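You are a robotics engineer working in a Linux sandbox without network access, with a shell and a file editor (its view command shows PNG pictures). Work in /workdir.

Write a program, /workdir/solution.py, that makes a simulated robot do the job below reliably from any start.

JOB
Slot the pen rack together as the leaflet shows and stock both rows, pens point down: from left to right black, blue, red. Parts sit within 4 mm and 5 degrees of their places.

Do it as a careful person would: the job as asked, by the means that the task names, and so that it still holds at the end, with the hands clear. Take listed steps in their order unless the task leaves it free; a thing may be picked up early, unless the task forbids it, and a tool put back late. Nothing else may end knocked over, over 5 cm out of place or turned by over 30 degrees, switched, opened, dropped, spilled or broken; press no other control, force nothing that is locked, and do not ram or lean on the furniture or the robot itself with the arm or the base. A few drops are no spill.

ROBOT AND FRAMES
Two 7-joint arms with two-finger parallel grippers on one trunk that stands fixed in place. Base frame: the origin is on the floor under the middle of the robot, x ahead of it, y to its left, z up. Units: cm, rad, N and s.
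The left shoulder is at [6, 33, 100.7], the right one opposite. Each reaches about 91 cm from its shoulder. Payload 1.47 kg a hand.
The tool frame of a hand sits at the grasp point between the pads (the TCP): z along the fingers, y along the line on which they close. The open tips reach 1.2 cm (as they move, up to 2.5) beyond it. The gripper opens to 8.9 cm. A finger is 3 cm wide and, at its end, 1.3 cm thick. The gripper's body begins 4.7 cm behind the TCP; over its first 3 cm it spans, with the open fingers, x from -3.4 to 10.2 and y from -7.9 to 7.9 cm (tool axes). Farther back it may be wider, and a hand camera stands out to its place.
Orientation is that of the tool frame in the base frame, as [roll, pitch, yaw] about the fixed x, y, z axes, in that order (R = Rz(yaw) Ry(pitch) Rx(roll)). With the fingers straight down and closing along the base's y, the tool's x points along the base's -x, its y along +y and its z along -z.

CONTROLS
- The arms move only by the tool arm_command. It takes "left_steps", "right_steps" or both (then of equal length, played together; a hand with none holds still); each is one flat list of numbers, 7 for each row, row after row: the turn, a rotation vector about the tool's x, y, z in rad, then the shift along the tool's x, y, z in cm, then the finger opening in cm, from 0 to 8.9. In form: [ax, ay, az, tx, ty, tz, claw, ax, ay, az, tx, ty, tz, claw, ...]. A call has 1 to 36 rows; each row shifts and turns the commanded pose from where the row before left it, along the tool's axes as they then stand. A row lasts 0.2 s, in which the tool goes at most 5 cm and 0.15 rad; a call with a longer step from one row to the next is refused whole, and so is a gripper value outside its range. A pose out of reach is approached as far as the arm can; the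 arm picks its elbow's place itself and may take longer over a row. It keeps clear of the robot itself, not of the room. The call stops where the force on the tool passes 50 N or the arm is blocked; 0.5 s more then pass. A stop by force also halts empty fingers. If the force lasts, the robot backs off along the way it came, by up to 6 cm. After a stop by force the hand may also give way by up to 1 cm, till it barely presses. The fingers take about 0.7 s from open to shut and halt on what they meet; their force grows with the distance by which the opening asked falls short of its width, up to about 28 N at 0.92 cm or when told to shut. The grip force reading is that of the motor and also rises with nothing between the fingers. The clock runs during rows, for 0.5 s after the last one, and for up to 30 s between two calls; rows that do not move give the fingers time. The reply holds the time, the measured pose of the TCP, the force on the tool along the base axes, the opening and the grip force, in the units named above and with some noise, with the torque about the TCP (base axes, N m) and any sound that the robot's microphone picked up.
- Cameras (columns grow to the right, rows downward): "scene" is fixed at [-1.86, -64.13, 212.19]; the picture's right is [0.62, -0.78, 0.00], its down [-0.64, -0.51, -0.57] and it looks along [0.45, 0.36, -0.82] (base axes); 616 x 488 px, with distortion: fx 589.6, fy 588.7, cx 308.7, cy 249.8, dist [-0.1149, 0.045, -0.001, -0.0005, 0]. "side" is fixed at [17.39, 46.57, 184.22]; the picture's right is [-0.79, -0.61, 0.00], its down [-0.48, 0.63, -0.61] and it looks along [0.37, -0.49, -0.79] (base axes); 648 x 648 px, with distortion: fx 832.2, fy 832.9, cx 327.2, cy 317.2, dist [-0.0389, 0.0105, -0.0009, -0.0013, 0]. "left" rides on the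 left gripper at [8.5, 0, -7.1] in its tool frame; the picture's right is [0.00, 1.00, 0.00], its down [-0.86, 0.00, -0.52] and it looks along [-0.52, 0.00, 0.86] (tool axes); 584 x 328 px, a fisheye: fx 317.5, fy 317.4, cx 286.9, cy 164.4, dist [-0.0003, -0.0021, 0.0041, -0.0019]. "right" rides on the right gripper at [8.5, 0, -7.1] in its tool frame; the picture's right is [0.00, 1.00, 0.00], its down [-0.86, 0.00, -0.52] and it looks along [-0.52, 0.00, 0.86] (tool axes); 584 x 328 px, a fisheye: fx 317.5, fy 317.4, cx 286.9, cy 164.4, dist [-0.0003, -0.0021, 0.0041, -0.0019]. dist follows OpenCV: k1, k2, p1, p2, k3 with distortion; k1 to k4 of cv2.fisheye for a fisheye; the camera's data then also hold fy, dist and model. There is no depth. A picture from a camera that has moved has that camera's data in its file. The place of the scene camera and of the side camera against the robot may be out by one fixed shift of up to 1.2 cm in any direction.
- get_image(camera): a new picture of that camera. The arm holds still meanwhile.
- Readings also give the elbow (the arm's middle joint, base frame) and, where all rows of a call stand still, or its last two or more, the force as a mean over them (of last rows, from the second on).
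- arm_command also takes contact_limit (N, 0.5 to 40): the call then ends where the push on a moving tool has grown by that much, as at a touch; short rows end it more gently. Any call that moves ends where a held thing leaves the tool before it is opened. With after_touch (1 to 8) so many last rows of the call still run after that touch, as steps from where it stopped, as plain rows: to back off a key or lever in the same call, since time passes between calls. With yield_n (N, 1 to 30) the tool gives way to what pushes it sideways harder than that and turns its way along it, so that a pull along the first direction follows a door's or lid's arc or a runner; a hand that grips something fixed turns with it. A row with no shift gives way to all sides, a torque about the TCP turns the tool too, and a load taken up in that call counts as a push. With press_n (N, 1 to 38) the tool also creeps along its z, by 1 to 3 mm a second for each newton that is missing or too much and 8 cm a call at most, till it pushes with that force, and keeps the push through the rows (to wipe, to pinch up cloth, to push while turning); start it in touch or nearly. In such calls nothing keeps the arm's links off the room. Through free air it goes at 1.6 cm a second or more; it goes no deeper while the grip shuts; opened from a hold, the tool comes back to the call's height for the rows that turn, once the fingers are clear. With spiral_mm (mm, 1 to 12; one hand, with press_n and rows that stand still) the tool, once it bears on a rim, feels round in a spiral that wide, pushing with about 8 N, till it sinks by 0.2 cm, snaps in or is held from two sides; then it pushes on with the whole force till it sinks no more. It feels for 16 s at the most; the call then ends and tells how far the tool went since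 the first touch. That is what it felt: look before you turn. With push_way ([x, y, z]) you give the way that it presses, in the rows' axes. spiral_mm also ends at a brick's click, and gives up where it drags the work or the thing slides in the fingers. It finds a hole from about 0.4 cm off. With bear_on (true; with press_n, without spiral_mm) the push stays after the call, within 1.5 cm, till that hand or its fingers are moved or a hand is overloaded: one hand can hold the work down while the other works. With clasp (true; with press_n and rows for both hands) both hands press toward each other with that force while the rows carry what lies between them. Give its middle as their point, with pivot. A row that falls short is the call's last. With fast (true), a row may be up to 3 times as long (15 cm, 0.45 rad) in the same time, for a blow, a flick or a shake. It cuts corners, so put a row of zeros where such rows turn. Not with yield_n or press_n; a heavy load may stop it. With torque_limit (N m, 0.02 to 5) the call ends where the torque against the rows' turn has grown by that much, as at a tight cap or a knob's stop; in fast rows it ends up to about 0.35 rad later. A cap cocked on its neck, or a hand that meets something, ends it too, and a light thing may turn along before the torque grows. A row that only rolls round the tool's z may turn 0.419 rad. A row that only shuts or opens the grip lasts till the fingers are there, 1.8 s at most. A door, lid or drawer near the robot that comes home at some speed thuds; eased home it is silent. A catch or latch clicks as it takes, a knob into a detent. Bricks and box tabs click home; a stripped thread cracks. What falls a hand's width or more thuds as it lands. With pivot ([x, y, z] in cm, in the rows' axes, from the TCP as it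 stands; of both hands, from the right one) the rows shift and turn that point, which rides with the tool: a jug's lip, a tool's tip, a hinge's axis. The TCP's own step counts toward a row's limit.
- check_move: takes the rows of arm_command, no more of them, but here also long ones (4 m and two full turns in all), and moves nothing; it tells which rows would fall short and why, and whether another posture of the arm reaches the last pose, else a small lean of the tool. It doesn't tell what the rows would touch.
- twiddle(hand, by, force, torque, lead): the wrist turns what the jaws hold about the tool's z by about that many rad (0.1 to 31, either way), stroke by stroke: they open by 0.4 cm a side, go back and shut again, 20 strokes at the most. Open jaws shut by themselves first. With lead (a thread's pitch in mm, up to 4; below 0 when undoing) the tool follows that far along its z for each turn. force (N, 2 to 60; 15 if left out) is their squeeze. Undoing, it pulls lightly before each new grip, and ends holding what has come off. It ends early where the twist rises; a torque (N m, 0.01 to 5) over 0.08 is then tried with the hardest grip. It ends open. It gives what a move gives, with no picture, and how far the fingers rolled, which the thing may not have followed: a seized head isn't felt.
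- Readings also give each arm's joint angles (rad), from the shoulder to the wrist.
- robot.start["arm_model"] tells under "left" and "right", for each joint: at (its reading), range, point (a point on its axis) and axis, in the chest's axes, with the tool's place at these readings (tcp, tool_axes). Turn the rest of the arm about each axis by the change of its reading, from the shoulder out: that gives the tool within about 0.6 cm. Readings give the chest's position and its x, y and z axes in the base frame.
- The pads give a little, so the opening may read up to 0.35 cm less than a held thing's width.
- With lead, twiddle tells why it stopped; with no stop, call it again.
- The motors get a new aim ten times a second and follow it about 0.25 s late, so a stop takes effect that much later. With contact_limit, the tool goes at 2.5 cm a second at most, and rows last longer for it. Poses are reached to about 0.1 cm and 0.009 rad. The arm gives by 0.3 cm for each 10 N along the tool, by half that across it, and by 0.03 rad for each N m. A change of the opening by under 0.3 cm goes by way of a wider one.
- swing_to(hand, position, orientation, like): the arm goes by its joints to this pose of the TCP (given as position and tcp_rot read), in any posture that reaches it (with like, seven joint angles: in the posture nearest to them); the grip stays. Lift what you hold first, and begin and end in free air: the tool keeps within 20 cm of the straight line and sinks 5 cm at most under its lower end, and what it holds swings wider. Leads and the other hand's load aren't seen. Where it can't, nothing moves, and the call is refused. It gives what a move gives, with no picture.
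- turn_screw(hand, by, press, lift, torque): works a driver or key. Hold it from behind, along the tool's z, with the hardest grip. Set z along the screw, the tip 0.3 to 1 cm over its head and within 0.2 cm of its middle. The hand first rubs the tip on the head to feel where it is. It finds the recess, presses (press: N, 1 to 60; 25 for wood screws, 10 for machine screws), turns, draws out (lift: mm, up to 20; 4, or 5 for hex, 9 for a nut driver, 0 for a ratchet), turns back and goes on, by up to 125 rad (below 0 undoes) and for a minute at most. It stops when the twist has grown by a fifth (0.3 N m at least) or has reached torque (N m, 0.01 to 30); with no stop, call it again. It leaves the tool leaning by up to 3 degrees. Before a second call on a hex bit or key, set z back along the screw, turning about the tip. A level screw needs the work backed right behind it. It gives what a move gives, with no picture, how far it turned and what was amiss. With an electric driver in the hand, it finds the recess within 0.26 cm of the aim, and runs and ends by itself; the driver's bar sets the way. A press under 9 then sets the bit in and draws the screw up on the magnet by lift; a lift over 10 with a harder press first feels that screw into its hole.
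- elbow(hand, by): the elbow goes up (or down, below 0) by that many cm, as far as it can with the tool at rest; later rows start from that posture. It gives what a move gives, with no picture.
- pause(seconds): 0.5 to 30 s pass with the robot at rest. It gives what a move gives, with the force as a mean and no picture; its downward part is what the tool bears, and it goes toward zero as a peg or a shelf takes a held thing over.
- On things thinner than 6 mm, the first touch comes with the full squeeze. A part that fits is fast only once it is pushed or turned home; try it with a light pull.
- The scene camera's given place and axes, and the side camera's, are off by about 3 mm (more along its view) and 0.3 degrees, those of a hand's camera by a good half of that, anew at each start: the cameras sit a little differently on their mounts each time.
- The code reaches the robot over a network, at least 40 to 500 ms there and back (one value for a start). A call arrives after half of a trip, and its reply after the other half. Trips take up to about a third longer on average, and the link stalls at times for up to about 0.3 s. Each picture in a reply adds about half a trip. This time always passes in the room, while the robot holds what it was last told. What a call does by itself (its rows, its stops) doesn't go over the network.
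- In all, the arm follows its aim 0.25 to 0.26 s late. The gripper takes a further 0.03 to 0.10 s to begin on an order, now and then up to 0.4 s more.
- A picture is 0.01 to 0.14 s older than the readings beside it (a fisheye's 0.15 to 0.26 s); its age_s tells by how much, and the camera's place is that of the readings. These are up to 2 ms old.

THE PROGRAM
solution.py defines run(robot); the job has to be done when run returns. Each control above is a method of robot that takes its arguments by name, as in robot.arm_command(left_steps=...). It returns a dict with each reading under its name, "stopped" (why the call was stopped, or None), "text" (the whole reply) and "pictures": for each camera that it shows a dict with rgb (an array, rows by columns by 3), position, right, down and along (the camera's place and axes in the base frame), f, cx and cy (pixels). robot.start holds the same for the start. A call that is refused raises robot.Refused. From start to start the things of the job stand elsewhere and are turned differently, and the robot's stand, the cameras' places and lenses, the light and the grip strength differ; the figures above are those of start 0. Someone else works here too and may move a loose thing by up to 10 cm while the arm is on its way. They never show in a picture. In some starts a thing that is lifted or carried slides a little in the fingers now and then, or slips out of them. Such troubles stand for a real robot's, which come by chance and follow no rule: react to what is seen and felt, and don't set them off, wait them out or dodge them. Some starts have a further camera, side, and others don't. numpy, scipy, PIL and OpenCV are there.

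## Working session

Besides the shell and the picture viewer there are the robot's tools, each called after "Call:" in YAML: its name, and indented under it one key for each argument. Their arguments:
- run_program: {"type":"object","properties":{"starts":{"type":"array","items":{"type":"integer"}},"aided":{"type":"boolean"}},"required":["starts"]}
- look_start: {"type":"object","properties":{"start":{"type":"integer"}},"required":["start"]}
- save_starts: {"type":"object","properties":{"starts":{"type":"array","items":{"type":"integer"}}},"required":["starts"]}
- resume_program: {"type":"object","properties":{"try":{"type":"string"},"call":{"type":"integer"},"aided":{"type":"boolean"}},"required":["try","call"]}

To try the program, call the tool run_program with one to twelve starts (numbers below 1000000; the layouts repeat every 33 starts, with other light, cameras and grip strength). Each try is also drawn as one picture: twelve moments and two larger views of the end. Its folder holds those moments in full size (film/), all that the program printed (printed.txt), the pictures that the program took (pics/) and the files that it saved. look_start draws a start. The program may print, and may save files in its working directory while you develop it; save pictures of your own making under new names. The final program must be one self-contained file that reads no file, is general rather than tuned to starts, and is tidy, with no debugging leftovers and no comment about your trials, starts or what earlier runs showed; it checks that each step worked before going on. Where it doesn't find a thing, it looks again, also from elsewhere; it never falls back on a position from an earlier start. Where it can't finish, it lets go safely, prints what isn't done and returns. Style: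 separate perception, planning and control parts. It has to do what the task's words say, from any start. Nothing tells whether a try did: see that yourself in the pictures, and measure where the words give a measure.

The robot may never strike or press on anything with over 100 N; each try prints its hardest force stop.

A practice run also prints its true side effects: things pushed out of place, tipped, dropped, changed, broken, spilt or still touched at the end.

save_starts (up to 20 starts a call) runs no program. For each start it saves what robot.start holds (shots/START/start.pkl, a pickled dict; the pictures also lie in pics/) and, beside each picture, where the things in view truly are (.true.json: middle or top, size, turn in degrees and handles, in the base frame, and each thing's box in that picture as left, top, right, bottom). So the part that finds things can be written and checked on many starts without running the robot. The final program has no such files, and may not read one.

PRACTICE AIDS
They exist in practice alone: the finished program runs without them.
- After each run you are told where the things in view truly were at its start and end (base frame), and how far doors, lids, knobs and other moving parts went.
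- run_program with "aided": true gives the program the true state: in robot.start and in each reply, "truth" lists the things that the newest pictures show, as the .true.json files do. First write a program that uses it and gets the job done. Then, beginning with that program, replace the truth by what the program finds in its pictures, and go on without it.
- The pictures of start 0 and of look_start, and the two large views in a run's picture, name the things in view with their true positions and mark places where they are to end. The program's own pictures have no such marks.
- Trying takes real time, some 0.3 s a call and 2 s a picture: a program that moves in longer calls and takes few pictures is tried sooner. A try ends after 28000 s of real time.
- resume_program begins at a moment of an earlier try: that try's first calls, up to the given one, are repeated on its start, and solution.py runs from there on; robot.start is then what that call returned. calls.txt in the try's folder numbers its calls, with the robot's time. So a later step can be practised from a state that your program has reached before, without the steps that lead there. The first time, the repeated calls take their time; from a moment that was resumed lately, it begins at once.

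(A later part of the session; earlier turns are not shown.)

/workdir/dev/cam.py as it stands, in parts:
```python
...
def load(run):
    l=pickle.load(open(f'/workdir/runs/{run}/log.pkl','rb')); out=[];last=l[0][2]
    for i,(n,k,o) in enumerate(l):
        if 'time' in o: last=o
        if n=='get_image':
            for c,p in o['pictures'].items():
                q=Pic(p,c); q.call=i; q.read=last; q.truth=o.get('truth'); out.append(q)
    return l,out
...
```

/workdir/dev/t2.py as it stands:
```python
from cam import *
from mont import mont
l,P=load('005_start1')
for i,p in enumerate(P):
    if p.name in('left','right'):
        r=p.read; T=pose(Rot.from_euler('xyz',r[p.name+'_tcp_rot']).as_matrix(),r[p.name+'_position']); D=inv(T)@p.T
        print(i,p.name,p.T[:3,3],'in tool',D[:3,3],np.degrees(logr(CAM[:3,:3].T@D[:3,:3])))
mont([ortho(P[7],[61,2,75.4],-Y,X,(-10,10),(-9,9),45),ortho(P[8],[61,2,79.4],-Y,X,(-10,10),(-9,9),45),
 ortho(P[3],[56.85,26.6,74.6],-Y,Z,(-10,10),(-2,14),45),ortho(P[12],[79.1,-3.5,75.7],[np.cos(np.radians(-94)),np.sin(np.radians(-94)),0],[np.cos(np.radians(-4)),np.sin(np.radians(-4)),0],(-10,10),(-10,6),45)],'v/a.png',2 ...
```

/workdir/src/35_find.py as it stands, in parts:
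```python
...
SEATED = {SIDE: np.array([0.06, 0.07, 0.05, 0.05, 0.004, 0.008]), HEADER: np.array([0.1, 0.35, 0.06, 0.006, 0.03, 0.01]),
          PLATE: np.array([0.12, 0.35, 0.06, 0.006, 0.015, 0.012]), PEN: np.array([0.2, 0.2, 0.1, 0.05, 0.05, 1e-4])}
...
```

```bash
cd /workdir && cat src/46_grasp.py
```

```text
# ======================================================================
# Planning: grasps
# ======================================================================

PAD = np.array(list(itertools.product(np.arange(-1.4, 1.5, 0.2), [0], np.arange(-0.6, 2.3, 0.2))))      # points between the pads
BRUSH = 0.4                                  # how far the hand's boxes, which are on the large side, may overlap a thing
RISE = {SIDE: 3.5, HEADER: 3.0, PLATE: 2.5, PEN: 6.0}        # the stroke that frees a part from its stand


class Grasp:
    """A tool pose in a thing's axes, the opening on the way in, the width held, and how awkward it is.

    The pinch is the frame, in the tool's axes, about which the thing could swivel between the pads; its z runs down the thing.
    A regular grasp comes from the thing's top and can take it to its seat. A makeshift one comes
    from the direction given as its approach, and goes deeper than its pose where there is room.
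    """

    def __init__(self, tool, opening, width, cost, pinch=(0, 0, 1.2), approach=None, deeper=0.0):
        self.tool, self.opening, self.width, self.cost, self.deeper = tool, opening, width, cost, deeper
        self.regular, self.approach = approach is None, Z if approach is None else approach
        self.pinch = shift(*pinch) @ spin(Y, heading(-tool[2, 2::-2]))

    def stroke(self, length):
        """Tool poses from the grasp back along its approach."""
        return np.array([moved(self.tool, far * self.approach) for far in np.linspace(0, length, 2 + int(length / 2.5))])

    def clears(self, shape):
        """Whether the open hand keeps off the thing itself."""
        hand = Boxes.joined([finger_boxes(self.opening), PALM.grown(0.35)]).placed(moved(self.tool, -self.deeper * self.approach))
        return shape.boxes.gaps(hand.frames, hand.halves).min() > 0.1


def panel_grasps(shape, spots, azimuths, tilts, opening):
    """Pinches of an upright panel from above; broad, deep ones over its middle are best."""
    grasps = []
    for spot, azimuth, tilt in itertools.product(spots, azimuths, tilts):
        tool = hand_pose(spot, azimuth, tilt)
        touching = PAD[shape.boxes.holds(apply(tool, PAD))]
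        if len(touching) > 40:
            pinch, higher = touching.mean(0), shape.boxes.holds(apply(tool, PAD) + SLIDE * Z)
            breadth, lever = np.linalg.norm(touching - pinch, axis=1).mean(), np.linalg.norm((apply(tool, pinch) - shape.middle)[:2])
            grasps.append(Grasp(tool, opening, SHEET, abs(tilt) / 80 + lever / 7 + 0.5 * (1 - len(touching) / len(PAD))
                                + max(0, 1.1 - breadth) + 0.6 * max(0, 0.6 - higher.mean()), pinch))
    return [grasp for grasp in grasps if grasp.clears(shape)]


def plate_grasps():
    """Pinches of a level plate with the lower corners of the fingertips, from hole to hole or from a hole to an end."""
    near, far, end = COLUMN_Y[0] - HOLE / 2, COLUMN_Y[0] + HOLE / 2, PLATE_LENGTH / 2
    spans = [(-near, near, 0.0), (HOLE / 2, near, 0.3), (far, end, 0.6), (HOLE / 2, end, 0.5)]
    grasps = []
    for (low, high, cost), side, azimuth, tilt in itertools.product(spans, (1, -1), (0, 180), np.arange(17.5, 58, 2.5)):
        width, sine, cosine = high - low, math.sin(math.radians(tilt)), math.cos(math.radians(tilt))
        chord = min(HOLE - 0.16, 0.45 / (sine * cosine))             # of the corner, where it enters the hole
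        corner = (shift(0, side * (low + high) / 2, SHEET / 2 - chord * sine * cosine) @ spin(Z, azimuth)
                  @ shift(chord * (sine * sine - 0.5), 0, 0) @ hand_pose((0, 0, 0), 0, tilt))
        tip = fingertip(width)
        grasps.append(Grasp(corner @ shift(1.5, 0, -tip), width + HOLE - FINGER, width, cost + abs(tilt - 32) / 50, (-1.3, 0, tip - 0.2)))
    return grasps


def rim_grasps(shape, plane):
    """Shallow pinches of a flat part from all round its rim; the y axis of the plane stands on its faces."""
    grasps, depths = [], np.arange(-14, 0, 0.2)
    for angle, aside in itertools.product(range(0, 360, 15), np.arange(-9, 9.1, 1.5)):
        lane = shift(*shape.middle) @ plane @ spin(Y, angle) @ shift(aside)
        touching = shape.boxes.holds(apply(lane, (PAD + depths[:, None, None] * Z).reshape(-1, 3))).reshape(len(depths), -1)
        for first in np.flatnonzero(touching.sum(1) > 55)[:1]:
            tool, pinch = lane @ shift(0, 0, depths[first]), PAD[touching[first]].mean(0)
            cost = 0.2 + np.linalg.norm(apply(tool, pinch) - shape.middle) / 25
            grasps += [Grasp(tool @ spin(Z, roll), 1.7, SHEET, cost, apply(spin(Z, roll), pinch), -lane[:3, 2], 1.2) for roll in (0, 180)]
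    return grasps


def edge_grasps(spots, bite):
    """Pinches across a lying thing with the very fingertips.

    Each spot is a frame on the face that lies up, with the jaws closing along its y, and the width and the cost there.
    """
    grasps = []
    for (spot, width, cost), azimuth, tilt, play in itertools.product(spots, (0, 180), (0, 15, -15, 30, -30, 45, -45, 55), (1.4, 0.7)):
        corner = np.array([-1.5 * np.sign(tilt), 0, fingertip(width)])
        tool = spot @ hand_pose((0, 0, -bite), azimuth, tilt) @ shift(*-corner)
        grasps.append(Grasp(tool, width + play, width, cost + abs(tilt) / 90 + (1.4 - play) / 3, corner - 0.2 * Z, spot[:3, 2], 0.9))
    return grasps


GRASPS = {
    SIDE: panel_grasps(SIDE, [(x, 0, z) for x in (0.4, 1.2, 2.2, 3.2, 4.2) for z in (8.3, 8.8, 9.3, 10.3, 11.0, 11.6, 12.4)],
                       (0, 180), range(-35, 36, 5), 2.4),
    HEADER: panel_grasps(HEADER, [(0, y, z) for y in np.arange(-4.5, 4.6, 1.5) for z in (9.4, 10.3, 11.3, 12.4)],
                         (90, -90), range(-45, 46, 5), 6.0),
    PLATE: plate_grasps(),
    PEN: [Grasp(hand_pose((0, 0, z), 0, tilt) @ shift(0, 0, -1.3), 2.1, 1.1, abs(tilt - 10) / 100 + (z - 9.4) / 4)
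          for z in (9.4, 10.3, 11.2, 12.2) for tilt in range(-40, 51, 5)],
}


@functools.cache
def makeshift_grasps(shape):
    """Grasps for a part that lies or leans where it fell."""
    if shape is PEN:
        spots = [(shift(0.5, 0, z) @ spin(Y, 90), 1.1, abs(z - 5) / 8) for z in (2.8, 4.0, 5.2, 6.5, 8.0, 9.5, 11.0, 12.3)]
        grasps = edge_grasps(spots, 0.7)
    elif shape is PLATE:
        spots = [(shift(0, y, SHEET / 2) @ spin(Z, 90), PLATE_WIDTH, 0.3 - abs(y) / 25) for y in np.arange(-7.2, 7.3, 1.8)]
        grasps = edge_grasps(spots, 0.3) + rim_grasps(shape, spin(X, 90))
    elif shape is SIDE:
        low, post = SHOULDER_Z[0], SIDE_LENGTH / 2 - RISER_X
        spans = [(ROW_X[0], (low + TAB_HEIGHT) / 2, 0, low + TAB_HEIGHT, 0.0), (-6.45, low / 2, 0, low, 0.3),
                 (RISER_X + post / 2, 11.6, 90, post, 0.4)]
        spots = [(shift(x, 0, z) @ spin(X, face) @ shift(0, 0, SHEET / 2) @ spin(Z, azimuth), width, cost)
                 for x, z, azimuth, width, cost in spans for face in (90, -90)]
        grasps = edge_grasps(spots, 0.3) + rim_grasps(shape, np.eye(4))
    else:
        grasps = rim_grasps(shape, spin(Z, 90))
    return [grasp for grasp in grasps if grasp.clears(shape)]


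def ways_to_take(part):
    """Turns of a part as it is gripped, each with its cost: a plate looks the same on both faces and a pen all round,
    though a fallen one is best pinched level, and the closing fingers stand the header up in its slot or lean it over."""
    if part.shape is HEADER and part.carrier is not None:
        straight = pose(part.frame[:3, :3].T @ upright(part.frame)[:3, :3])
        return [(straight @ spin(Y, lean), abs(lean) / 8) for lean in (0, -2, -4, 2, 4)]
    if part.shape is PLATE:
        return [(spin(Y, angle), 0.0) for angle in (0, 180)]
    turns = [spin(Z, angle) for angle in SPINS[part.shape]]
    return [(turn, 6 * abs((part.frame @ turn)[2, 1]) * (part.astray and part.shape is PEN)) for turn in turns]


def with_spins(shape, frames):
    return np.array([frame @ spin(Z, angle) for frame in frames for angle in SPINS[shape]])


def rate_strokes(hand, grasps, frames, length, obstacles, lift=None):
    """How well each grasp suits each of the frames, all along its approach and after a lift: grasps by frames.

    As a last resort the hand may brush against things, but the fingertips must stay above the table.
    """
    ratings = np.zeros((len(grasps), len(frames)))
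    for opening in {grasp.opening for grasp in grasps}:
        chosen = [index for index, grasp in enumerate(grasps) if grasp.opening == opening]
        tools = np.array([frames[:, None] @ grasps[index].stroke(length) for index in chosen])
        if lift is not None:
            tools = np.concatenate([tools, shift(*lift / 2) @ tools[:, :, :1], shift(*lift) @ tools[:, :, :1]], 2)
        room, posture = Body(hand.shoulder, opening).assess(tools, obstacles)
        upward = tools.reshape(-1, 4, 4)[:, 2]
        tips = upward @ (0, 0, fingertip(opening), 1) - abs(upward) @ (1.5, opening / 2 + FINGER, 0, 0)
        merit = np.minimum(room, 1.2) + posture.ease + np.where(room < 0.05, 4 * room - 2.5, 0)
        ratings[chosen] = np.where((room > -BRUSH) & (tips > TABLE_Z - 0.2), merit, -np.inf).reshape(tools.shape[:3]).min(2)
        for failure in hand.failures:
            ratings[chosen] -= np.maximum(1 - np.linalg.norm((tools[:, :, 0] - failure) * [2, 2, 2, 0.4], axis=(2, 3)) / 2, 0)
    return ratings


def way_out(part, obstacles):
    """The shift by which a fallen part comes free most easily."""
    ways = np.vstack([Z, part.frame[:3, :3].T, -part.frame[:3, :3].T, unit(RANDOM.normal(size=(60, 3)) + Z)])
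    ways, boxes = ways[ways[:, 2] > 0], part.boxes
    frames = np.array([[shift(*far * way) @ boxes.frames for far in (0.5, 1, 2, 3, 4.5)] for way in ways])
    return 4.5 * ways[(np.minimum(obstacles.gaps(frames, boxes.halves).min(2), 0.3).mean(1) + 0.3 * ways[:, 2]).argmax()]


class Transfer:
    """A hand that is to take a part, its grasp, the index of the way to take it, how good all that is, and the lift if it is not plain."""

    def __init__(self, hand, part, grasp, way, rating, lift=None):
        self.hand, self.part, self.grasp, self.way, self.rating, self.lift = hand, part, grasp, way, rating, lift

    @property
    def frame(self):
        """The part's pose as it is gripped, by where it is now known to be."""
        return self.part.frame @ ways_to_take(self.part)[self.way][0]

    @property
    def tool(self):
        return self.frame @ self.grasp.tool

    @property
    def approach(self):
        return self.frame[:3, :3] @ self.grasp.approach


def plan_transfer(hand, part, goals, drop, obstacles):
    """How a hand best takes a part with a regular grasp to one of some goals, which lie at the foot of upright strokes."""
    grasps, (turns, costs), goals = GRASPS[part.shape], zip(*ways_to_take(part)), with_spins(part.shape, goals)
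    taking = (rate_strokes(hand, grasps, part.frame @ turns, RISE[part.shape], obstacles) - costs) / 2 - [[grasp.cost] for grasp in grasps]
    chosen = np.argsort(-taking.max(1))[:max(1, min(np.isfinite(taking).any(1).sum(), 5000 // len(goals)))]
    placing = rate_strokes(hand, [grasps[index] for index in chosen], goals, drop, obstacles) / 2
    ratings = (taking[chosen, :, None] + placing[:, None] - angles_between(part.frame @ turns, goals) / 600).max(2)
    best, way = np.unravel_index(ratings.argmax(), ratings.shape)
    return Transfer(hand, part, grasps[chosen[best]], way, ratings.max())


def plan_rescue(hand, part, obstacles):
    """How a hand best gets hold of a fallen part in any way at all, for the other hand to take it over."""
    grasps, (turns, costs) = makeshift_grasps(part.shape) + GRASPS[part.shape], zip(*ways_to_take(part))
    lift = way_out(part, obstacles) if part.astray else RISE[part.shape] * part.frame[:3, 2]
    ratings = (rate_strokes(hand, grasps, part.frame @ turns, RISE[part.shape], obstacles, lift=lift) - costs) / 2 - [[grasp.cost] for grasp in grasps]
    best, way = np.unravel_index(ratings.argmax(), ratings.shape)
    return Transfer(hand, part, grasps[best], way, ratings.max() - 0.7, lift)


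def best_goal(hand, goals, costs, drop, obstacles):
    """Of some poses for the part that a hand holds, the one that it reaches best, or None."""
    part, goals = hand.load, with_spins(hand.load.shape, goals)
    held = Grasp(inverse(hand.load_in_tool), part.grasp.opening, part.grasp.width, 0.0)
    ratings = (rate_strokes(hand, [held], goals, drop, obstacles)[0] - np.repeat(costs, len(SPINS[part.shape]))
               - angles_between(part.frame[None], goals)[0] / 300)
    return goals[ratings.argmax()] if ratings.max() > -np.inf else None


def second_grasps(giver, goals, drop, obstacles):
    """Transfers, best first, by which the other hand could take a part out of the giver's hand as far as both hands go."""
    part, taker, rise = giver.load, giver.other, RISE[giver.load.shape]
    turns, regular, makeshift = np.array([turn for turn, _ in ways_to_take(part)]), GRASPS[part.shape], makeshift_grasps(part.shape)
    fingers = Body(giver.shoulder, part.grasp.opening).hand.placed(inverse(giver.load_in_tool))
    holding = Boxes.joined(fingers.placed(shift(*far * part.grasp.approach)) for far in (0, rise / 2, rise))
    placing = rate_strokes(taker, regular, with_spins(part.shape, goals[:12]), drop, obstacles).max(1) / 2
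    transfers = []
    for grasp, use in zip(regular + makeshift, np.concatenate([np.maximum(placing, -1.2), np.full(len(makeshift), -1.0)])):
        hand = Body(taker.shoulder, grasp.opening).hand
        rooms = holding.gaps((turns[:, None] @ grasp.stroke(rise))[:, :, None] @ hand.frames, hand.halves).min((1, 2))
        transfers += [Transfer(taker, part, grasp, way, use - grasp.cost + min(room, 2.5) / 3) for way, room in enumerate(rooms) if room > 0.8]
    return sorted(transfers, key=lambda transfer: -transfer.rating)


def plan_handover(giver, goals, drop, obstacles, risk):
    """The pose at which a hand best holds its part out, and the transfer by which the other one takes it there."""
    part, taker, rise, size = giver.load, giver.other, RISE[giver.load.shape], 6000
    rotations = Rotation.from_quat(RANDOM.normal(size=(size, 4))).as_matrix()
    centres = RANDOM.uniform((54, -22, 82), (80, 26, 104), (size, 3))
    frames = frames_from(rotations[..., 0], rotations[..., 2], centres) @ shift(*-part.shape.middle)
    tools = frames[:, None] @ Grasp(inverse(giver.load_in_tool), 0, 0, 0, approach=part.grasp.approach).stroke(rise)
    room, posture = giver.body().assess(tools, obstacles, 1.5)
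    merits = np.where(room > 2.5, posture.ease - 0.1 * abs(posture.twist), -np.inf).reshape(tools.shape[:2]).min(1)
    merits -= risk(centres) / 20 + angles_between(giver.aim[None], tools[:, 0])[0] / 300
    frames, tools, merits = (values[np.isfinite(merits)] for values in (frames, tools, merits))
    options = []
    for transfer in second_grasps(giver, goals, drop, obstacles)[:300:5] if len(frames) else ():
        strokes = (frames @ ways_to_take(part)[transfer.way][0])[:, None] @ transfer.grasp.stroke(rise)
        room, posture = Body(taker.shoulder, transfer.grasp.opening).assess(strokes, obstacles, 1.5)
        totals = merits + np.where(room > 2.0, posture.ease - 0.1 * abs(posture.twist), -np.inf).reshape(strokes.shape[:2]).min(1)
        options += [(transfer.rating + totals[index] / 2, tools[index, 0], strokes[index], transfer) for index in np.argsort(-totals)[:8]]
    for merit, tool, stroke, transfer in sorted(options, key=lambda option: -option[0]):
        arm = Body(giver.shoulder, giver.gap).boxes(tool, giver.shoulder + Z)
        if merit > -np.inf and Body(taker.shoulder, transfer.grasp.opening).assess(stroke, arm)[0].min() > 0.8:
            return tool, transfer
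    raise Blocked(f"the hands cannot pass the {part.name} between them")


def plan_rest(hand, places, obstacles):
    """The tool pose at which a hand's load lies as low as it can on one of some places of the table."""
    load, rotations = hand.load.shape, Rotation.from_quat(RANDOM.normal(size=(3000, 4))).as_matrix()
    frames = np.array([pose(rotation) @ shift(*-load.middle) for rotation in rotations])
    heights = np.array([-load.boxes.placed(frame).lowest for frame in frames])
    frames[:, :3, 3] += RANDOM.choice(places, len(frames))[:, :3, 3] * [1, 1, 0] + np.outer(TABLE_Z + heights, Z)
    tools = frames @ inverse(hand.load_in_tool)
    return tools[np.where(hand.body().assess(tools, obstacles)[0] > 0.03, heights, np.inf).argmin()]


def line_up(home, ends, targets, lead):
    """The pose nearest to home that points a part's ends at the targets, with the leading end right on its own."""
    swing = np.cross(unit(home[:3, :3] @ (ends[0] - ends[-1])), unit(targets[0] - targets[-1]))
    frame = pose(turn(swing)) @ home
    return moved(frame, targets[lead] - apply(frame, ends[lead]))
```

```bash
cd /workdir && ls dev runs | tr '\n' ' ' && cat dev/rp.py dev/load.py && ls runs/026_start50 && python3 -c "
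import pickle
L=pickle.load(open('runs/026_start50/log.pkl','rb'))
for n,k,o in L[::-1]:
    if 'truth' in o and len(o['truth'])>8:
        for t in o['truth']: print({k:v for k,v in t.items() if k not in ('box','boxes')})
        break
" | cut -c1-330
```

```text
dev: audit.py build.py c1.py c2.py cam.py case.py cases.py collect.py dims.py dims2.py drop.py dry.py e1.py e2.py e3.py e_drop.py e_rescue.py f1.py f2.py g1.py g2.py g3.py g4.py g5.py geometry0.py harness.py kin.py lib0.py load.py m1.py mont.py p1.py p2.py pecks.py pics.py q1.py q2.py r1.py r2.py replay.py rp.py s1.py s2.py s3.py shapes0.py short.py slides.py study.py study2.py study3.py study4.py summ.py t1.py t2.py t3.py t4.py tail.py track.py vision0.py x1.py x10.py x2.py x3.py x4.py x5.py x6.py x7.py x8.py x9.py  runs: 003_start7 004_start1 005_start1 006_start1 007_start1 007_start4 008_start1 008_start13 008_start20 009_start0 009_start10 009_start11 009_start13 009_start16 009_start2 009_start20 009_start24 009_start29 009_start31 009_start4 009_start6 010_start1 010_start13 010_start20 011_start1 012_start1 012_start13 012_start2 013_start1 013_start13 013_start2 014_start1 015_start1 016_start1 017_start1 017_start13 017_start4 018_start5 019_start1 019_start13 019_start4 020_start12 020_start14 020_start15 020_start3 020_start8 020_start9 021_start1 021_start12 021_start13 021_start17 021_start18 021_start19 021_start2 021_start23 021_start26 021_start28 021_start5 021_start8 022_start1 022_start12 022_start13 022_start18 022_start19 022_start2 022_start23 022_start28 022_start5 022_start8 023_start33 023_start34 023_start35 023_start37 023_start38 023_start39 023_start40 023_start43 023_start44 023_start46 023_start49 023_start54 024_start0 024_start1 024_start2 024_start3 024_start4 024_start5 025_start21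 025_start22 025_start25 025_start27 025_start30 025_start32 025_start36 025_start41 025_start42 025_start45 025_start47 025_start48 026_start50 026_start51 026_start52 026_start53 026_start55 026_start56 026_start57 026_start58 026_start59 026_start60 026_start61 026_start62 h25_start21 h25_start22 h25_start25 h25_start27 h25_start30 h25_start32 h25_start36 h25_start41 h25_start42 h25_start45 h25_start47 h25_start48 """rp(run,call): replay a try with its own solution.py; returns its globals (G['JOB'] is the job)."""
import os
def rp(run,call):
    s=open(f'/workdir/runs/{run}/solution.py').read(); os.environ['DUMP']='/tmp'
    s=s[:s.index("REPLAY=()")]+f"REPLAY=('/workdir/runs/{run}/log.pkl',{call})\n"+open('/workdir/dev/tail.py').read()
    G={'__name__':'x'}; exec(compile(s,'s','exec'),G); G['NOTES']=open(os.devnull,'w'); ji=G['Job'].__init__
    def init(j,r): G['JOB']=j; ji(j,r)
    G['Job'].__init__=init; G['run'](None,G['REPLAY']); return G
import pickle,json,glob,sys,time
for f in sorted(glob.glob('/workdir/src/*.py')): exec(compile(open(f).read(),f,'exec'))
def note(*a):
    if globals().get('DEBUG'): print(*a)
def rpy(F): return np.r_[F[:3,3],Rotation.from_matrix(F[:3,:3]).as_euler('xyz',degrees=True)]
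def tw(F): t=as_twist(F); return np.r_[t[:3],np.degrees(t[3:])]
np.set_printoptions(precision=2,suppress=True,linewidth=170)
SH={'left':np.array([6,33,100.7]),'right':np.array([6,-33,100.7])}
def toolof(o,h): return pose(Rotation.from_euler('xyz',o[h+'_tcp_rot']).as_matrix(),o[h+'_position'])
def layout(n):
    T={}
    for f in glob.glob(f'/workdir/shots/{n}/pics/*.true.json'):
        for t in json.load(open(f))['things']:
            if 'yaw' in t: T[(t['name'],tuple(t['centre']))]=t
    g=lambda nm:sorted([t for t in T.values() if t['name']==nm],key=lambda t:t['centre'][0])
    F=lambda t,z,a:shift(t['centre'][0],t['centre'][1],z)@spin(Z,t['yaw']+a)
    L=dict(plates=[F(t,75.45,90) for t in g('hole plate')],header=F(g('header panel')[0],74.6,90),sides=[F(t,74.6,90) for t in g('side panel')],pens=[F(t,74.6,0) for t in g('click pen')])
    L['base']=[F(t,74,90) for t in g('pen rack base')]; L['block']=[F(t,74,90) for t in g('pen block')]
    return L,T
def xya(F): return np.r_[F[:3,3],heading(F[:3,0])]
def logviews(run):
    l=pickle.load(open(f'/workdir/runs/{run}/log.pkl','rb')); out=[];last=l[0][2]; st=last
    cams={c:Camera(p) for c,p in st['pictures'].items()}
    off={h:(toolof(st,h)@CAMERA)[:3,3]-st['pictures'][h]['position'] for h in SH}
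    for i,(n,k,o) in enumerate(l):
        if 'time' in o: last=o
        if n=='get_image':
            for c,p in o['pictures'].items():
                v=View(cams[c],moved(camera_pose(p),off.get(c,0)),Boxes.joined(Body(SH[h],last[h+'_finger_gap']).boxes(toolof(last,h),np.array(last[h+'_elbow'])) for h in SH),p['rgb']); v.name=c; v.read=last; v.truth=o.get('truth'); v.call=i; out.append(v)
    return out,cams,l
def drawfit(fits,vi=0,scale=3,crop=True):
    v=fits[0].outlines[vi].view
    im=cv2.resize(np.clip(v.image[...,::-1],0,255).astype(np.uint8),None,fx=scale,fy=scale,interpolation=cv2.INTER_CUBIC); U=[]
    for f in fits:
        o=f.outlines[vi]; u=v.project(apply(f.frame,o.points)); U.append(u)
        for a,ok,m in zip(u,o.found,f.misses[vi]):
            cv2.circle(im,tuple(((a+.5)*scale-.5).round().astype(int)),1,(0,255,0) if ok and abs(m)<.9 else (0,0,255),-1)
    U=np.vstack(U)
    if crop and len(U):
        a=np.maximum((U.min(0)-12)*scale,0).astype(int); b=((U.max(0)+12)*scale).astype(int); im=im[a[1]:b[1],a[0]:b[0]]
    return im
def sheet(ims,path,width=1900):
    x=y=h=0; pos=[]
    for im in ims:
        if x+im.shape[1]>width and x: x=0;y+=h;h=0
        pos.append((x,y)); x+=im.shape[1]+4; h=max(h,im.shape[0]+4)
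    out=np.zeros((y+h,max(p[0]+im.shape[1] for p,im in zip(pos,ims)),3),np.uint8)
    for (x,y),im in zip(pos,ims): out[y:y+im.shape[0],x:x+im.shape[1]]=im
    cv2.imwrite(path,out)
def flatten(v,F,x0,x1,z0,z1,y,res=0.02,ax='xz'):
    a,b=np.meshgrid(np.arange(x0,x1,res),np.arange(z1,z0,-res)); c=0*a+y
    P=np.stack({'xz':[a,c,b],'yz':[c,a,b],'yx':[b,a,c]}[ax],-1)
    im=np.ascontiguousarray(np.clip(v.colours(v.project(apply(F,P)))[...,::-1],0,255).astype(np.uint8))
    for x in np.arange(np.ceil(x0),x1):
        cv2.putText(im,f'{x:.0f}',(int((x-x0)/res),12),0,.4,(0,255,255))
        for z in np.arange(np.ceil(z0),z1): cv2.circle(im,(int((x-x0)/res),int((z1-z)/res)),1,(0,255,255),-1)
    for z in np.arange(np.ceil(z0),z1): cv2.putText(im,f'{z:.0f}',(0,int((z1-z)/res)),0,.4,(0,255,255))
    return im
calls.txt
film
film.png
log.pkl
notes.txt
pics
printed.txt
solution.py
{'name': 'side panel', 'centre': [61.0, 5.4, 80.8], 'size': [0.5, 12.9, 12.4], 'yaw': -90.0, 'tilt': 0, 'foot_top_z': [74.6, 87.0]}
{'name': 'hole plate', 'centre': [62.6, 11.9, 83.6], 'size': [16.6, 3.8, 0.5], 'yaw': -90.0, 'tilt': 0, 'foot_top_z': [83.4, 83.9]}
{'name': 'side panel', 'centre': [60.9, 18.6, 80.8], 'size': [0.5, 12.9, 12.4], 'yaw': -90.0, 'tilt': 0, 'foot_top_z': [74.6, 87.0]}
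{'name': 'hole plate', 'centre': [57.0, 11.9, 80.2], 'size': [16.6, 3.8, 0.5], 'yaw': -89.0, 'tilt': 0, 'foot_top_z': [80.0, 80.5]}
{'name': 'header panel', 'centre': [66.0, 11.9, 89.0], 'size': [17.6, 0.5, 12.5], 'yaw': -90.0, 'tilt': 0, 'foot_top_z': [82.8, 95.3]}
{'name': 'click pen', 'centre': [62.5, 8.1, 85.5], 'size': [1.3, 1.1, 14.2], 'yaw': -15.0, 'tilt': 3, 'foot_top_z': [78.4, 92.6]}
{'name': 'click pen', 'centre': [56.8, 15.5, 82.1], 'size': [1.3, 1.1, 14.2], 'yaw': -18.0, 'tilt': 3, 'foot_top_z': [75.0, 89.2]}
{'name': 'click pen', 'centre': [62.4, 11.6, 85.5], 'size': [1.3, 1.1, 14.2], 'yaw': -9.0, 'tilt': 4, 'foot_top_z': [78.4, 92.6]}
{'name': 'click pen', 'centre': [56.8, 12.2, 82.1], 'size': [1.3, 1.1, 14.2], 'yaw': 150.0, 'tilt': 0, 'foot_top_z': [75.0, 89.2]}
{'name': 'click pen', 'centre': [57.3, 8.4, 82.1], 'size': [1.3, 1.1, 14.2], 'yaw': 54.0, 'tilt': 0, 'foot_top_z': [75.0, 89.2]}
{'name': 'click pen', 'centre': [62.7, 15.9, 85.5], 'size': [1.3, 1.1, 14.2], 'yaw': 158.0, 'tilt': 4, 'foot_top_z': [78.4, 92.6]}
{'name': 'panel holder', 'centre': [56.8, 39.4, 75.0], 'size': [20.0, 12.5, 2.0], 'yaw': -87.0, 'tilt': 0, 'foot_top_z': [74.0, 76.0]}
{'name': 'arm sleeve pack', 'centre': [33.0, 80.0, 98.1], 'size': [14.1, 23.3, 2.2], 'yaw': -6.0, 'tilt': 0, 'foot_top_z': [97.0, 99.2]}
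```

```bash
cd /workdir && cat src/35_find.py | sed -n 1,60p; cat /tmp/t2.py; cat /tmp/ed.py
```

```text
# ======================================================================
# Perception: finding the things on the table
# ======================================================================

TABLE_Z = 74.0
WORK_AREA = ((42.0, 108.0), (-56.0, 64.0))
CELL = 0.5
SEEN = 0.45                                  # share of a thing's edges that must show for it to count as there
HARDLY_SEEN = 0.3                            # below this, even a part that is known to have gone home counts as absent
CLEARLY_SEEN = 0.7                           # the same for a lying plate, which half matches itself one hole further on

# How far a guess of a pose may be out: shifts in cm and turns in rad.
STANDING = np.array([1.0, 1.0, 0.03, 0.002, 0.002, 0.12])        # a thing on the table
UNMOVED = np.array([0.15, 0.15, 0.03, 0.002, 0.002, 0.015])      # the same, if nobody has touched it
IN_HAND = {SIDE: np.array([0.4, 0.04, 0.4, 0.006, 0.1, 0.006]), HEADER: np.array([0.4, 0.04, 0.4, 0.006, 0.1, 0.006]),
           PLATE: np.array([0.2, 0.04, 0.2, 0.012, 0.1, 0.012]), PEN: np.array([0.12, 0.1, 0.4, 0.01, 0.025, 0.01])}   # pinch's axes
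LOOSELY_HELD = np.array([0.5, 0.15, 0.5, 0.05, 0.2, 0.04])       # the same in a makeshift grasp
STORED = {SIDE: np.array([0.15, 0.15, 0.05, 0.05, 0.004, 0.015]), HEADER: np.array([0.15, 0.2, 0.05, 0.004, 0.05, 0.015]),
          PEN: np.array([0.2, 0.2, 0.1, 0.04, 0.04, 1e-4])}
SEATED = {SIDE: np.array([0.06, 0.07, 0.05, 0.05, 0.004, 0.008]), HEADER: np.array([0.1, 0.35, 0.06, 0.006, 0.03, 0.01]),
          PLATE: np.array([0.12, 0.35, 0.06, 0.006, 0.015, 0.012]), PEN: np.array([0.2, 0.2, 0.1, 0.05, 0.05, 1e-4])}
LINKED = np.array([1, 1, 1, 0.2, 1, 1])                          # the share of that left to a side panel under a plate
LEANING = {SIDE: np.eye(6)[3], HEADER: np.eye(6)[4]}             # the turn by which a panel leans in its slot
UNSEATED = np.array([0, 0, 0.25, 0.01, 0.01, 0])                 # more, where a part may not have gone home


def plan_grid(height):
    xs, ys = (np.arange(low, high, CELL) for low, high in WORK_AREA)
    return np.stack(np.meshgrid(xs, ys, [height], indexing="ij"), -1)[:, :, 0]


def plan_maps(views, colour, height, others):
    """Two maps of the level plane at a height: how much it looks like the colour, and whether it does in all views."""
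    grid = plan_grid(height)
    total, count, always = np.zeros(grid.shape[:2]), np.zeros(grid.shape[:2]), np.ones(grid.shape[:2])
    for view in views:
        seen = view.sees(grid.reshape(-1, 3), others).reshape(grid.shape[:2])
        labels = label(view.colours(view.project(grid)))
        total += seen * (labels[..., LABELS[colour]] - labels[..., LABELS["table"]] * (colour != "table"))
        count += seen
        always = np.where(seen, np.minimum(always, labels[..., LABELS[colour]]), always)
    return (total / np.maximum(count, 1)).astype(np.float32), np.where(count > 0, always, 0.2).astype(np.float32)


def spot(views, others, colour, depth, width, height, count, yaws=range(-90, 90, 4), open_back=False):
    """Likely places, best first, of a level rectangle of one colour with something else around it."""
    grid, (alike, always) = plan_grid(height), plan_maps(views, colour, height, others)
    span = int((math.hypot(depth, width) / 2 + 2.5) / CELL)
    offsets = np.stack(np.meshgrid(*[np.arange(-span, span + 1) * CELL] * 2, [0], indexing="ij"), -1)[:, :, 0]
    scores = []
    for yaw in yaws:
        local = offsets @ spin(Z, yaw)[:3, :3]
        outside = np.maximum(abs(local[..., 0]) - depth / 2, abs(local[..., 1]) - width / 2)
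        inside = np.clip(0.5 - outside / CELL, 0, 1).astype(np.float32)
        ring = ((outside > 0.3) & (outside < 1.8) & ~(open_back & (local[..., 0] > depth / 2))).astype(np.float32)
        scores.append(cv2.filter2D(alike, -1, inside / inside.sum()) - 1.5 * cv2.filter2D(always, -1, ring / ring.sum()))
    best, which, places = np.max(scores, 0), np.argmax(scores, 0), []
    while len(places) < count and best.max() > 0.15:
        at = np.unravel_index(best.argmax(), best.shape)
        places.append(shift(grid[at][0], grid[at][1], TABLE_Z) @ spin(Z, yaws[which[at]]))
import glob,re
from collections import Counter
C=Counter()
for f in sorted(glob.glob('/workdir/runs/02[356]_start*/notes.txt')):
    cur=None; homes=[]
    for l in open(f):
        if ' pick ' in l: cur=l.split('pick ')[1]; homes=[]
        if ' home ' in l and cur and cur.startswith('pen'):
            homes.append(float(re.findall(r'-?\d+\.\d*',l.split('[')[2])[2]))
        if ('SEATED' in l or 'does not go in' in l) and 'pen' in l:
            name=l.split('] ')[1].strip()
            key=re.search(r'(\w+) pen of the (\w+)',l).groups()
            blocked=bool(homes) and homes[0]>1
            C[key,blocked]+=1
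            if blocked: print(f.split('/')[3],name,homes,cur.strip()[:60])
            homes=[]
print(sorted(C.items()))
def sub(f,a,b,n=1):
    f='/workdir/src/'+f; s=open(f).read(); assert s.count(a)>=1,(f,a); open(f,'w').write(s.replace(a,b) if n==0 else s.replace(a,b,n))
def between(f,a,b,new):
    f='/workdir/src/'+f; s=open(f).read(); i=s.index(a); j=s.index(b,i) if b else len(s); open(f,'w').write(s[:i]+new+s[j:])
```

```bash
cd /workdir && cat > dev/shear.py <<'E'
"""shear.py RUNGLOB: y offset of the back plate / header against the base (truth), at each SEATED note and at the end"""
import pickle,glob,sys,re,numpy as np,gc
for d in sorted(sum((glob.glob('/workdir/runs/'+g) for g in sys.argv[1:]),[])):
    try: L=pickle.load(open(d+'/log.pkl','rb'))
    except Exception: continue
    marks=[(int(l[1:].split()[0]),l.split('SEATED')[1].strip()) for l in open(d+'/notes.txt') if 'SEATED' in l]
    st={};out=[];seq=[]
    for i,(n,k,o) in enumerate(L):
        if not o.get('pictures'): continue
        T=o.get('truth',[])
        for t in T:
            if t['name']=='pen rack base': st['b']=t
        if 'b' not in st: continue
        b=st['b']; a=np.radians(b['yaw']+90); R=np.array([[np.cos(a),-np.sin(a)],[np.sin(a),np.cos(a)]])
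        r={}
        for t in T:
            p=(np.array(t['centre'][:2])-b['centre'][:2])@R; z=t['centre'][2]
            if t['name']=='hole plate' and abs(z-83.65)<.2 and abs(p[0]-1.65)<.6 and abs(p[1])<1.5: r['p']=p
            if t['name']=='hole plate' and abs(z-80.23)<.2 and abs(p[0]+3.95)<.6 and abs(p[1])<1.5: r['f']=p
            if t['name']=='header panel' and abs(z-89.05)<.2 and abs(p[0]-5)<.9 and abs(p[1])<1.5: r['h']=p
        seq.append((i,r))
    def at(c,key):
        v=[r[key] for i,r in seq if i>c and key in r][:1]
        return v[0] if v else [np.nan]*2
    last=lambda key:([r[key] for i,r in seq if key in r] or [[np.nan]*2])[-1]
    print(d.split('/')[-1],' '.join(f"{n.split()[0][:2]}{'P' if 'pen' in n else ''}:{at(c,'p')[1]:+.1f}" for c,n in marks if 'side' not in n and 'front hole' not in n),'| end plate',np.round(last('p'),2),'hdr',np.round(last('h'),2))
    del L; gc.collect()
E
python3 dev/shear.py '022_*' '023_*' '025_*' '026_*'
```

```text
022_start1  | end plate [nan nan] hdr [nan nan]
022_start12  | end plate [nan nan] hdr [nan nan]
022_start13  | end plate [nan nan] hdr [nan nan]
022_start18  | end plate [nan nan] hdr [nan nan]
022_start19  | end plate [nan nan] hdr [nan nan]
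022_start2  | end plate [nan nan] hdr [nan nan]
022_start23  | end plate [nan nan] hdr [nan nan]
022_start28  | end plate [nan nan] hdr [nan nan]
022_start5  | end plate [nan nan] hdr [nan nan]
022_start8  | end plate [nan nan] hdr [nan nan]
025_start21 ba:+0.0 he:+0.0 blP:+0.0 blP:+0.0 reP:+0.0 reP:+0.0 blP:+0.0 blP:+0.0 | end plate [1.7 0. ] hdr [5.1 0. ]
025_start22 ba:+0.0 he:+0.0 blP:+0.0 blP:+0.0 reP:+0.0 reP:+0.0 blP:+0.0 blP:+0.0 | end plate [1.7 0. ] hdr [5.1 0. ]
025_start25 ba:+0.0 he:+0.0 blP:+0.0 blP:+0.0 reP:+0.0 reP:+0.0 blP:+0.0 blP:+0.0 | end plate [1.6 0. ] hdr [5. 0.]
025_start27 ba:+0.0 he:+0.0 blP:+0.0 blP:+0.0 reP:+0.0 blP:+0.0 blP:+0.1 reP:+0.1 | end plate [1.7 0.1] hdr [5.1 0. ]
025_start30  | end plate [nan nan] hdr [nan nan]
025_start32 ba:+0.1 he:+0.1 blP:+0.0 blP:+0.0 reP:+0.0 reP:+0.0 blP:-0.1 blP:-0.1 | end plate [ 1.6 -0.1] hdr [ 5.  -0.1]
025_start36 ba:+0.1 he:+0.0 blP:+0.0 blP:+0.0 reP:+0.0 reP:+0.0 blP:+0.0 blP:+0.0 | end plate [1.6 0. ] hdr [5. 0.]
025_start41 ba:+0.0 he:+0.0 blP:+0.0 blP:+0.0 reP:+0.0 blP:+0.0 blP:+0.0 | end plate [1.6 0. ] hdr [ 5.  -0.1]
025_start42 ba:-0.1 he:+0.0 reP:+0.0 blP:+0.0 blP:+0.0 blP:+0.0 blP:+0.0 reP:+0.0 | end plate [1.8 0. ] hdr [ 5.1 -0.1]
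025_start45 ba:+0.0 he:+0.0 blP:+0.0 blP:+0.0 reP:+0.0 reP:-0.1 blP:-0.1 blP:-0.1 | end plate [ 1.6 -0.1] hdr [5. 0.]
025_start47 ba:-0.1 he:+0.0 blP:+0.0 blP:+0.0 reP:+0.0 reP:+0.0 blP:+0.0 blP:+0.0 | end plate [1.6 0. ] hdr [5. 0.]
025_start48 ba:+0.1 he:+0.0 blP:+0.0 blP:+0.0 reP:+0.0 reP:+0.0 blP:+0.0 blP:+0.0 | end plate [1.7 0. ] hdr [5.1 0. ]
026_start50 ba:-0.1 he:+0.0 blP:+0.0 blP:-0.1 reP:-0.1 reP:-0.1 blP:-0.1 blP:-0.1 | end plate [ 1.7 -0.1] hdr [ 5.1 -0.1]
026_start51 ba:+0.0 he:+0.0 reP:+0.0 blP:-0.1 blP:+0.0 blP:+0.0 blP:+0.0 reP:+0.0 | end plate [1.7  0.03] hdr [ 5.   -0.01]
026_start52 ba:+0.0 he:+0.0 blP:+0.0 blP:+0.0 reP:+0.0 blP:+0.0 reP:-0.6 blP:-0.6 reP:+0.0 | end plate [1.6 0. ] hdr [5.1 0.1]
026_start56 ba:-0.1 he:+0.0 reP:+0.0 blP:+0.0 blP:+0.1 blP:+0.1 blP:+0.1 reP:+0.1 | end plate [1.8 0.1] hdr [5.1 0. ]
026_start60 ba:+0.0 he:+0.0 blP:+0.0 blP:-0.1 reP:+0.0 blP:+0.0 blP:+0.0 reP:+0.0 | end plate [1.8 0. ] hdr [5.2 0. ]
026_start62 ba:+0.0 he:+0.0 reP:+0.0 blP:+0.0 blP:+0.0 blP:+0.0 blP:+0.0 reP:+0.0 | end plate [1.5 0. ] hdr [5. 0.]
```

```bash
cd /workdir && cat runs/026_start55/printed.txt | cut -c1-250 | head -30; grep -n "later\|pick\|TROUBLE\|laid\|SEATED\|FOUND\|lean" runs/026_start55/notes.txt | cut -c1-220 | head -70
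```

```text
Trouble: the plate met something on its way to the table.
Trouble: the hole plate is not where it was.
70:[56 124s] later [84.13  3.97 75.52 -0.    0.08 -2.36] -inf
74:[59 134s] pick hole plate left 0.87 [ -0.15   0.     2.39 180.   -35.     0.  ] 5.74 True None
92:[78 170s] l arm_c {'contact_limit': 3.0} [87.23 44.15 77.27] F [-0.2 -0.3 -0.4] gap 5.76 the left wrist leant on something, up to 13 N
93:[78 170s] laid [87.4  44.14 74.83 -0.11 -0.53  0.17]
94:[78 170s] TROUBLE the plate met something on its way to the table
95:[79 172s] l arm_c {'contact_limit': 8.0} [86.91 43.96 77.42] F [-0.6 -0.1 -0.9] gap 5.76 the left wrist leant on something, up to 13 N
112:[93 198s] laid [67.11 56.52 74.24 -0.04 -0.16 80.02]
114:[97 203s] later [77.95  4.21 75.51  0.    0.01 -2.34] -1.05
118:[100 213s] pick hole plate left 1.15 [  0.09   0.     2.35 180.   -25.     0.  ] 5.74 True None
137:[119 250s] laid [84.55 43.93 74.34 -0.11  0.02  0.24]
139:[123 254s] later [84.58 43.95 74.26 -0.   -0.01  0.09] 1.05
140:[123 254s] later [67.17 56.43 74.26  0.01 -0.   80.08] 0.94
141:[123 254s] pick side panel left 0.78 [  4.2   0.    8.8 180.   -5.    0. ] 0.5 True None
184:[161 317s] SEATED right side panel
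191:[165 323s] pick side panel left 0.22 [  3.2   0.   11.6 180.    0.    0. ] 0.5 True None
239:[203 382s] SEATED left side panel
247:[207 388s] pick hole plate left 1.05 [  0.04   0.     2.37 180.   -27.5    0.  ] 5.74 True None
301:[246 446s] SEATED front hole plate
310:[250 452s] pick hole plate left 1.03 [ -0.08   0.     2.39 180.   -32.5    0.  ] 5.74 True None
317:[257 460s] TROUBLE the hole plate is not where it was
```

```bash
cd /workdir && sed -n '86,98p;104,116p;308,330p' runs/026_start55/notes.txt | cut -c1-220; cat dev/pics.py; ls runs/026_start55/film; grep -n "^7[4-9]\|^25[0-9]" runs/026_start55/calls.txt | cut -c1-160
```

```text
[71 152s] gripped 5.76 [ 0.6 -1.2  1.3] [ 0.08 -0.03 -0.   -0.29  0.04 -0.23]
[73 155s] measure hole plate [84.07  3.99 80.48  0.05  0.35 -2.29] d [ 0.03  0.01 -0.04  0.36  0.21  0.05] 93 93 0.95
[75 165s] trim [ 0.07  0.04 -0.19] [-0.04 -0.28  0.05]
[75 165s] l travel 2 [ 86.94  44.05  81.64 179.51 -35.52   0.29] q [-0.25  1.1   0.17  1.06 -0.06  0.39 -0.17]
[76 165s] measure hole plate [87.09 44.05 79.2   0.17 -0.24  0.02] d [ 0.01  0.01  0.04  0.21  0.04 -0.03] 91 96 0.9
[77 168s] l arm_c {'contact_limit': 3.0} [86.93 43.99 77.51] F [ 0.5 -0.5  0.3] gap 5.76 
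[78 170s] l arm_c {'contact_limit': 3.0} [87.23 44.15 77.27] F [-0.2 -0.3 -0.4] gap 5.76 the left wrist leant on something, up to 13 N
[78 170s] laid [87.4  44.14 74.83 -0.11 -0.53  0.17]
[78 170s] TROUBLE the plate met something on its way to the table
[79 172s] l arm_c {'contact_limit': 8.0} [86.91 43.96 77.42] F [-0.6 -0.1 -0.9] gap 5.76 the left wrist leant on something, up to 13 N
[82 175s] trim [ 0.13 -0.01 -0.17] [-0.19 -0.1  -0.14]
[82 175s] r travel 1 [ 60.83 -20.12 107.94 179.79 -25.1   -0.06] q [-0.07 -0.04  0.33  1.91 -0.14  0.85  0.34]
[85 177s] trim [0.06 0.01 0.12] [ 0.13 -0.14  0.05]
[88 184s] r travel 1 [ 40.64 -41.94 111.1  179.98   0.11   0.11] q [-0.37 -0.39  0.09  2.01  0.04  1.52 -0.29]
[88 184s] no route with sag 1.8
[88 184s] no route with sag 0.9
[90 192s] trim [-0.   -0.03  0.07] [0.06 0.3  0.05]
[90 192s] l travel 2 [ 66.96  56.33  81.86 179.68 -35.29  80.21] q [ 0.4   0.84 -0.78  1.7  -0.06  0.56  1.32]
[91 192s] measure hole plate [66.98 56.47 79.38  0.19 -0.22 80.07] d [-0.01 -0.   -0.03 -0.12 -0.21  0.02] 76 94 0.77
[92 195s] l arm_c {'contact_limit': 3.0} [67.14 56.49 77.52] F [ 0.1 -0.2 -0.4] gap 5.76 
[93 198s] l arm_c {'contact_limit': 3.0} [67.08 56.39 76.72] F [ 0.7 -0.4 -0.6] gap 5.76 stopped in row 9 (left hand): the force on the tool changed by as much as was asked; the commanded pose now lies on the row's line,
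[93 198s] laid [67.11 56.52 74.24 -0.04 -0.16 80.02]
[97 203s] measure hole plate [67.17 56.43 74.26  0.01 -0.   80.08] d [-0.08 -0.07  0.01  0.01 -0.    0.06] 96 96 0.95
[97 203s] later [77.95  4.21 75.51  0.    0.01 -2.34] -1.05
[99 211s] trim [ 0.15  0.26 -0.07] [-0.32  0.   -0.23]
[99 211s] l travel 2 [ 41.15  42.26 110.93 179.68   0.    -0.23] q [ 0.72 -0.55 -0.7   1.99 -0.34  1.58  0.08]
[250 452s] trim [ 0.05  0.03 -0.01] [-0.03 -0.23  0.11]
[250 452s] r travel 2 [ 41.05 -41.97 110.99 179.97  -0.23   0.11] q [-0.2  -0.39 -0.04  2.01 -0.01  1.51 -0.24]
[250 452s] pick hole plate left 1.03 [ -0.08   0.     2.39 180.   -32.5    0.  ] 5.74 True None
[252 456s] trim [-0.19  0.03  0.04] [-0.26 -0.06 -0.11]
[252 456s] l travel 2 [ 65.87  54.81  92.81 173.61 -15.41  44.29] q [-0.49  0.4   0.16  1.73 -0.1   0.73  0.48]
[253 456s] measure hole plate [67.13 56.45 74.26  0.    0.02 79.98] d [ 0.    0.04 -0.01 -0.01  0.02 -0.1 ] 194 194 0.97
[256 460s] trim [ 0.05  0.01 -0.17] [ 0.13  0.06 -0.01]
[256 460s] l travel 2 [  67.16   56.38   78.98 -179.91  -32.6    79.93] q [-0.01  0.75 -0.29  1.64 -0.57  0.63  1.63]
[257 460s] measure hole plate [67.13 56.45 74.25  0.    0.02 79.98] d [-0.  0. -0.  0. -0. -0.] 194 291 0.66
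[257 460s] TROUBLE the hole plate is not where it was
[259 465s] trim [0.15 0.14 0.12] [0.08 0.08 0.32]
[259 465s] l travel 2 [  63.22   22.09  108.33 -179.91  -24.92    0.29] q [ 0.18  0.03  0.04  1.83 -0.13  0.87  0.29]
[263 469s] trim [ 0.   -0.08 -0.08] [-0.24 -0.09  0.05]
[263 469s] l travel 1 [ 68.51  31.24 109.93 179.74 -48.19 -24.75] q [ 0.05  0.03 -0.08  1.94  0.77  0.51 -1.02]
[266 472s] trim [ 0.06  0.06 -0.22] [-0.29  0.19 -0.25]
[266 472s] r travel 1 [ 60.79 -19.66 107.86 179.68 -24.81  -0.11] q [-0.04 -0.03  0.31  1.9  -0.15  0.85  0.35]
[269 475s] trim [-0.18  0.06  0.07] [ 0.32 -0.18  0.22]
[269 475s] r travel 1 [  67.89  -33.68  108.61 -179.68  -48.3    24.98] q [-0.14  0.03  0.06  1.97  0.84  0.52 -1.13]
[270 475s] measure base [65.94  7.03 73.99 -0.01 -0.01 -0.  ] d [-0.02  0.06 -0.02 -0.02 -0.   -0.09] 1779 2052 0.86
[270 475s] measure panel holder [69.74 30.16 73.99  0.02  0.01 21.36] d [-0.01  0.07  0.    0.01  0.01  0.02] 336 478 0.7
[270 475s] measure pen block [61.47 -9.69 73.99 -0.    0.01 -2.74] d [-0.05  0.06 -0.01 -0.    0.01 -0.22] 1131 1648 0.68
[270 475s] measure hole plate [67.13 56.45 74.26  0.    0.   79.98] d [ 0.    0.    0.   -0.   -0.02  0.  ] 0 154 0.0
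[270 475s] measure header [73.93 31.77 74.59  0.02 -0.15 21.35] d [-0.05 -0.08 -0.11 -0.02 -3.49 -0.02] 204 236 0.85
"""pics.py RUN CALL...: the pictures of these calls (or the next ones) on one sheet v/a.png"""
import pickle,cv2,numpy as np,sys
l=pickle.load(open(f'/workdir/runs/{sys.argv[1]}/log.pkl','rb')); ims=[]
for c in map(int,sys.argv[2:]):
    while l[c][0]!='get_image': c+=1
    im=np.ascontiguousarray(list(l[c][2]['pictures'].values())[0]['rgb'][...,::-1]); im=cv2.resize(im,(584,328)); cv2.putText(im,f'{c} {l[c][1]["camera"]}',(4,16),0,.55,(0,255,255),2); ims.append(im)
n=3 if len(ims)>4 else 2
ims+=[0*ims[0]]*(-len(ims)%n)
cv2.imwrite('/workdir/v/a.png',np.vstack([np.hstack(ims[i:i+n]) for i in range(0,len(ims),n)]))
00_0s.png
01_40s.png
02_60s.png
03_89s.png
04_113s.png
05_147s.png
06_175s.png
07_223s.png
08_286s.png
09_355s.png
10_421s.png
11_507s.png
74:74 159.4 s check_move
75:75 164.6 s arm_command
76:76 164.8 s get_image
77:77 167.6 s arm_command
78:78 170.1 s arm_command
79:79 171.6 s arm_command
250:250 451.7 s arm_command
251:251 452.4 s check_move
252:252 456.1 s arm_command
253:253 456.3 s get_image
254:254 457.4 s arm_command
255:255 457.6 s check_move
256:256 460.3 s arm_command
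257:257 460.5 s get_image
258:258 461.5 s check_move
259:259 465.4 s arm_command
```

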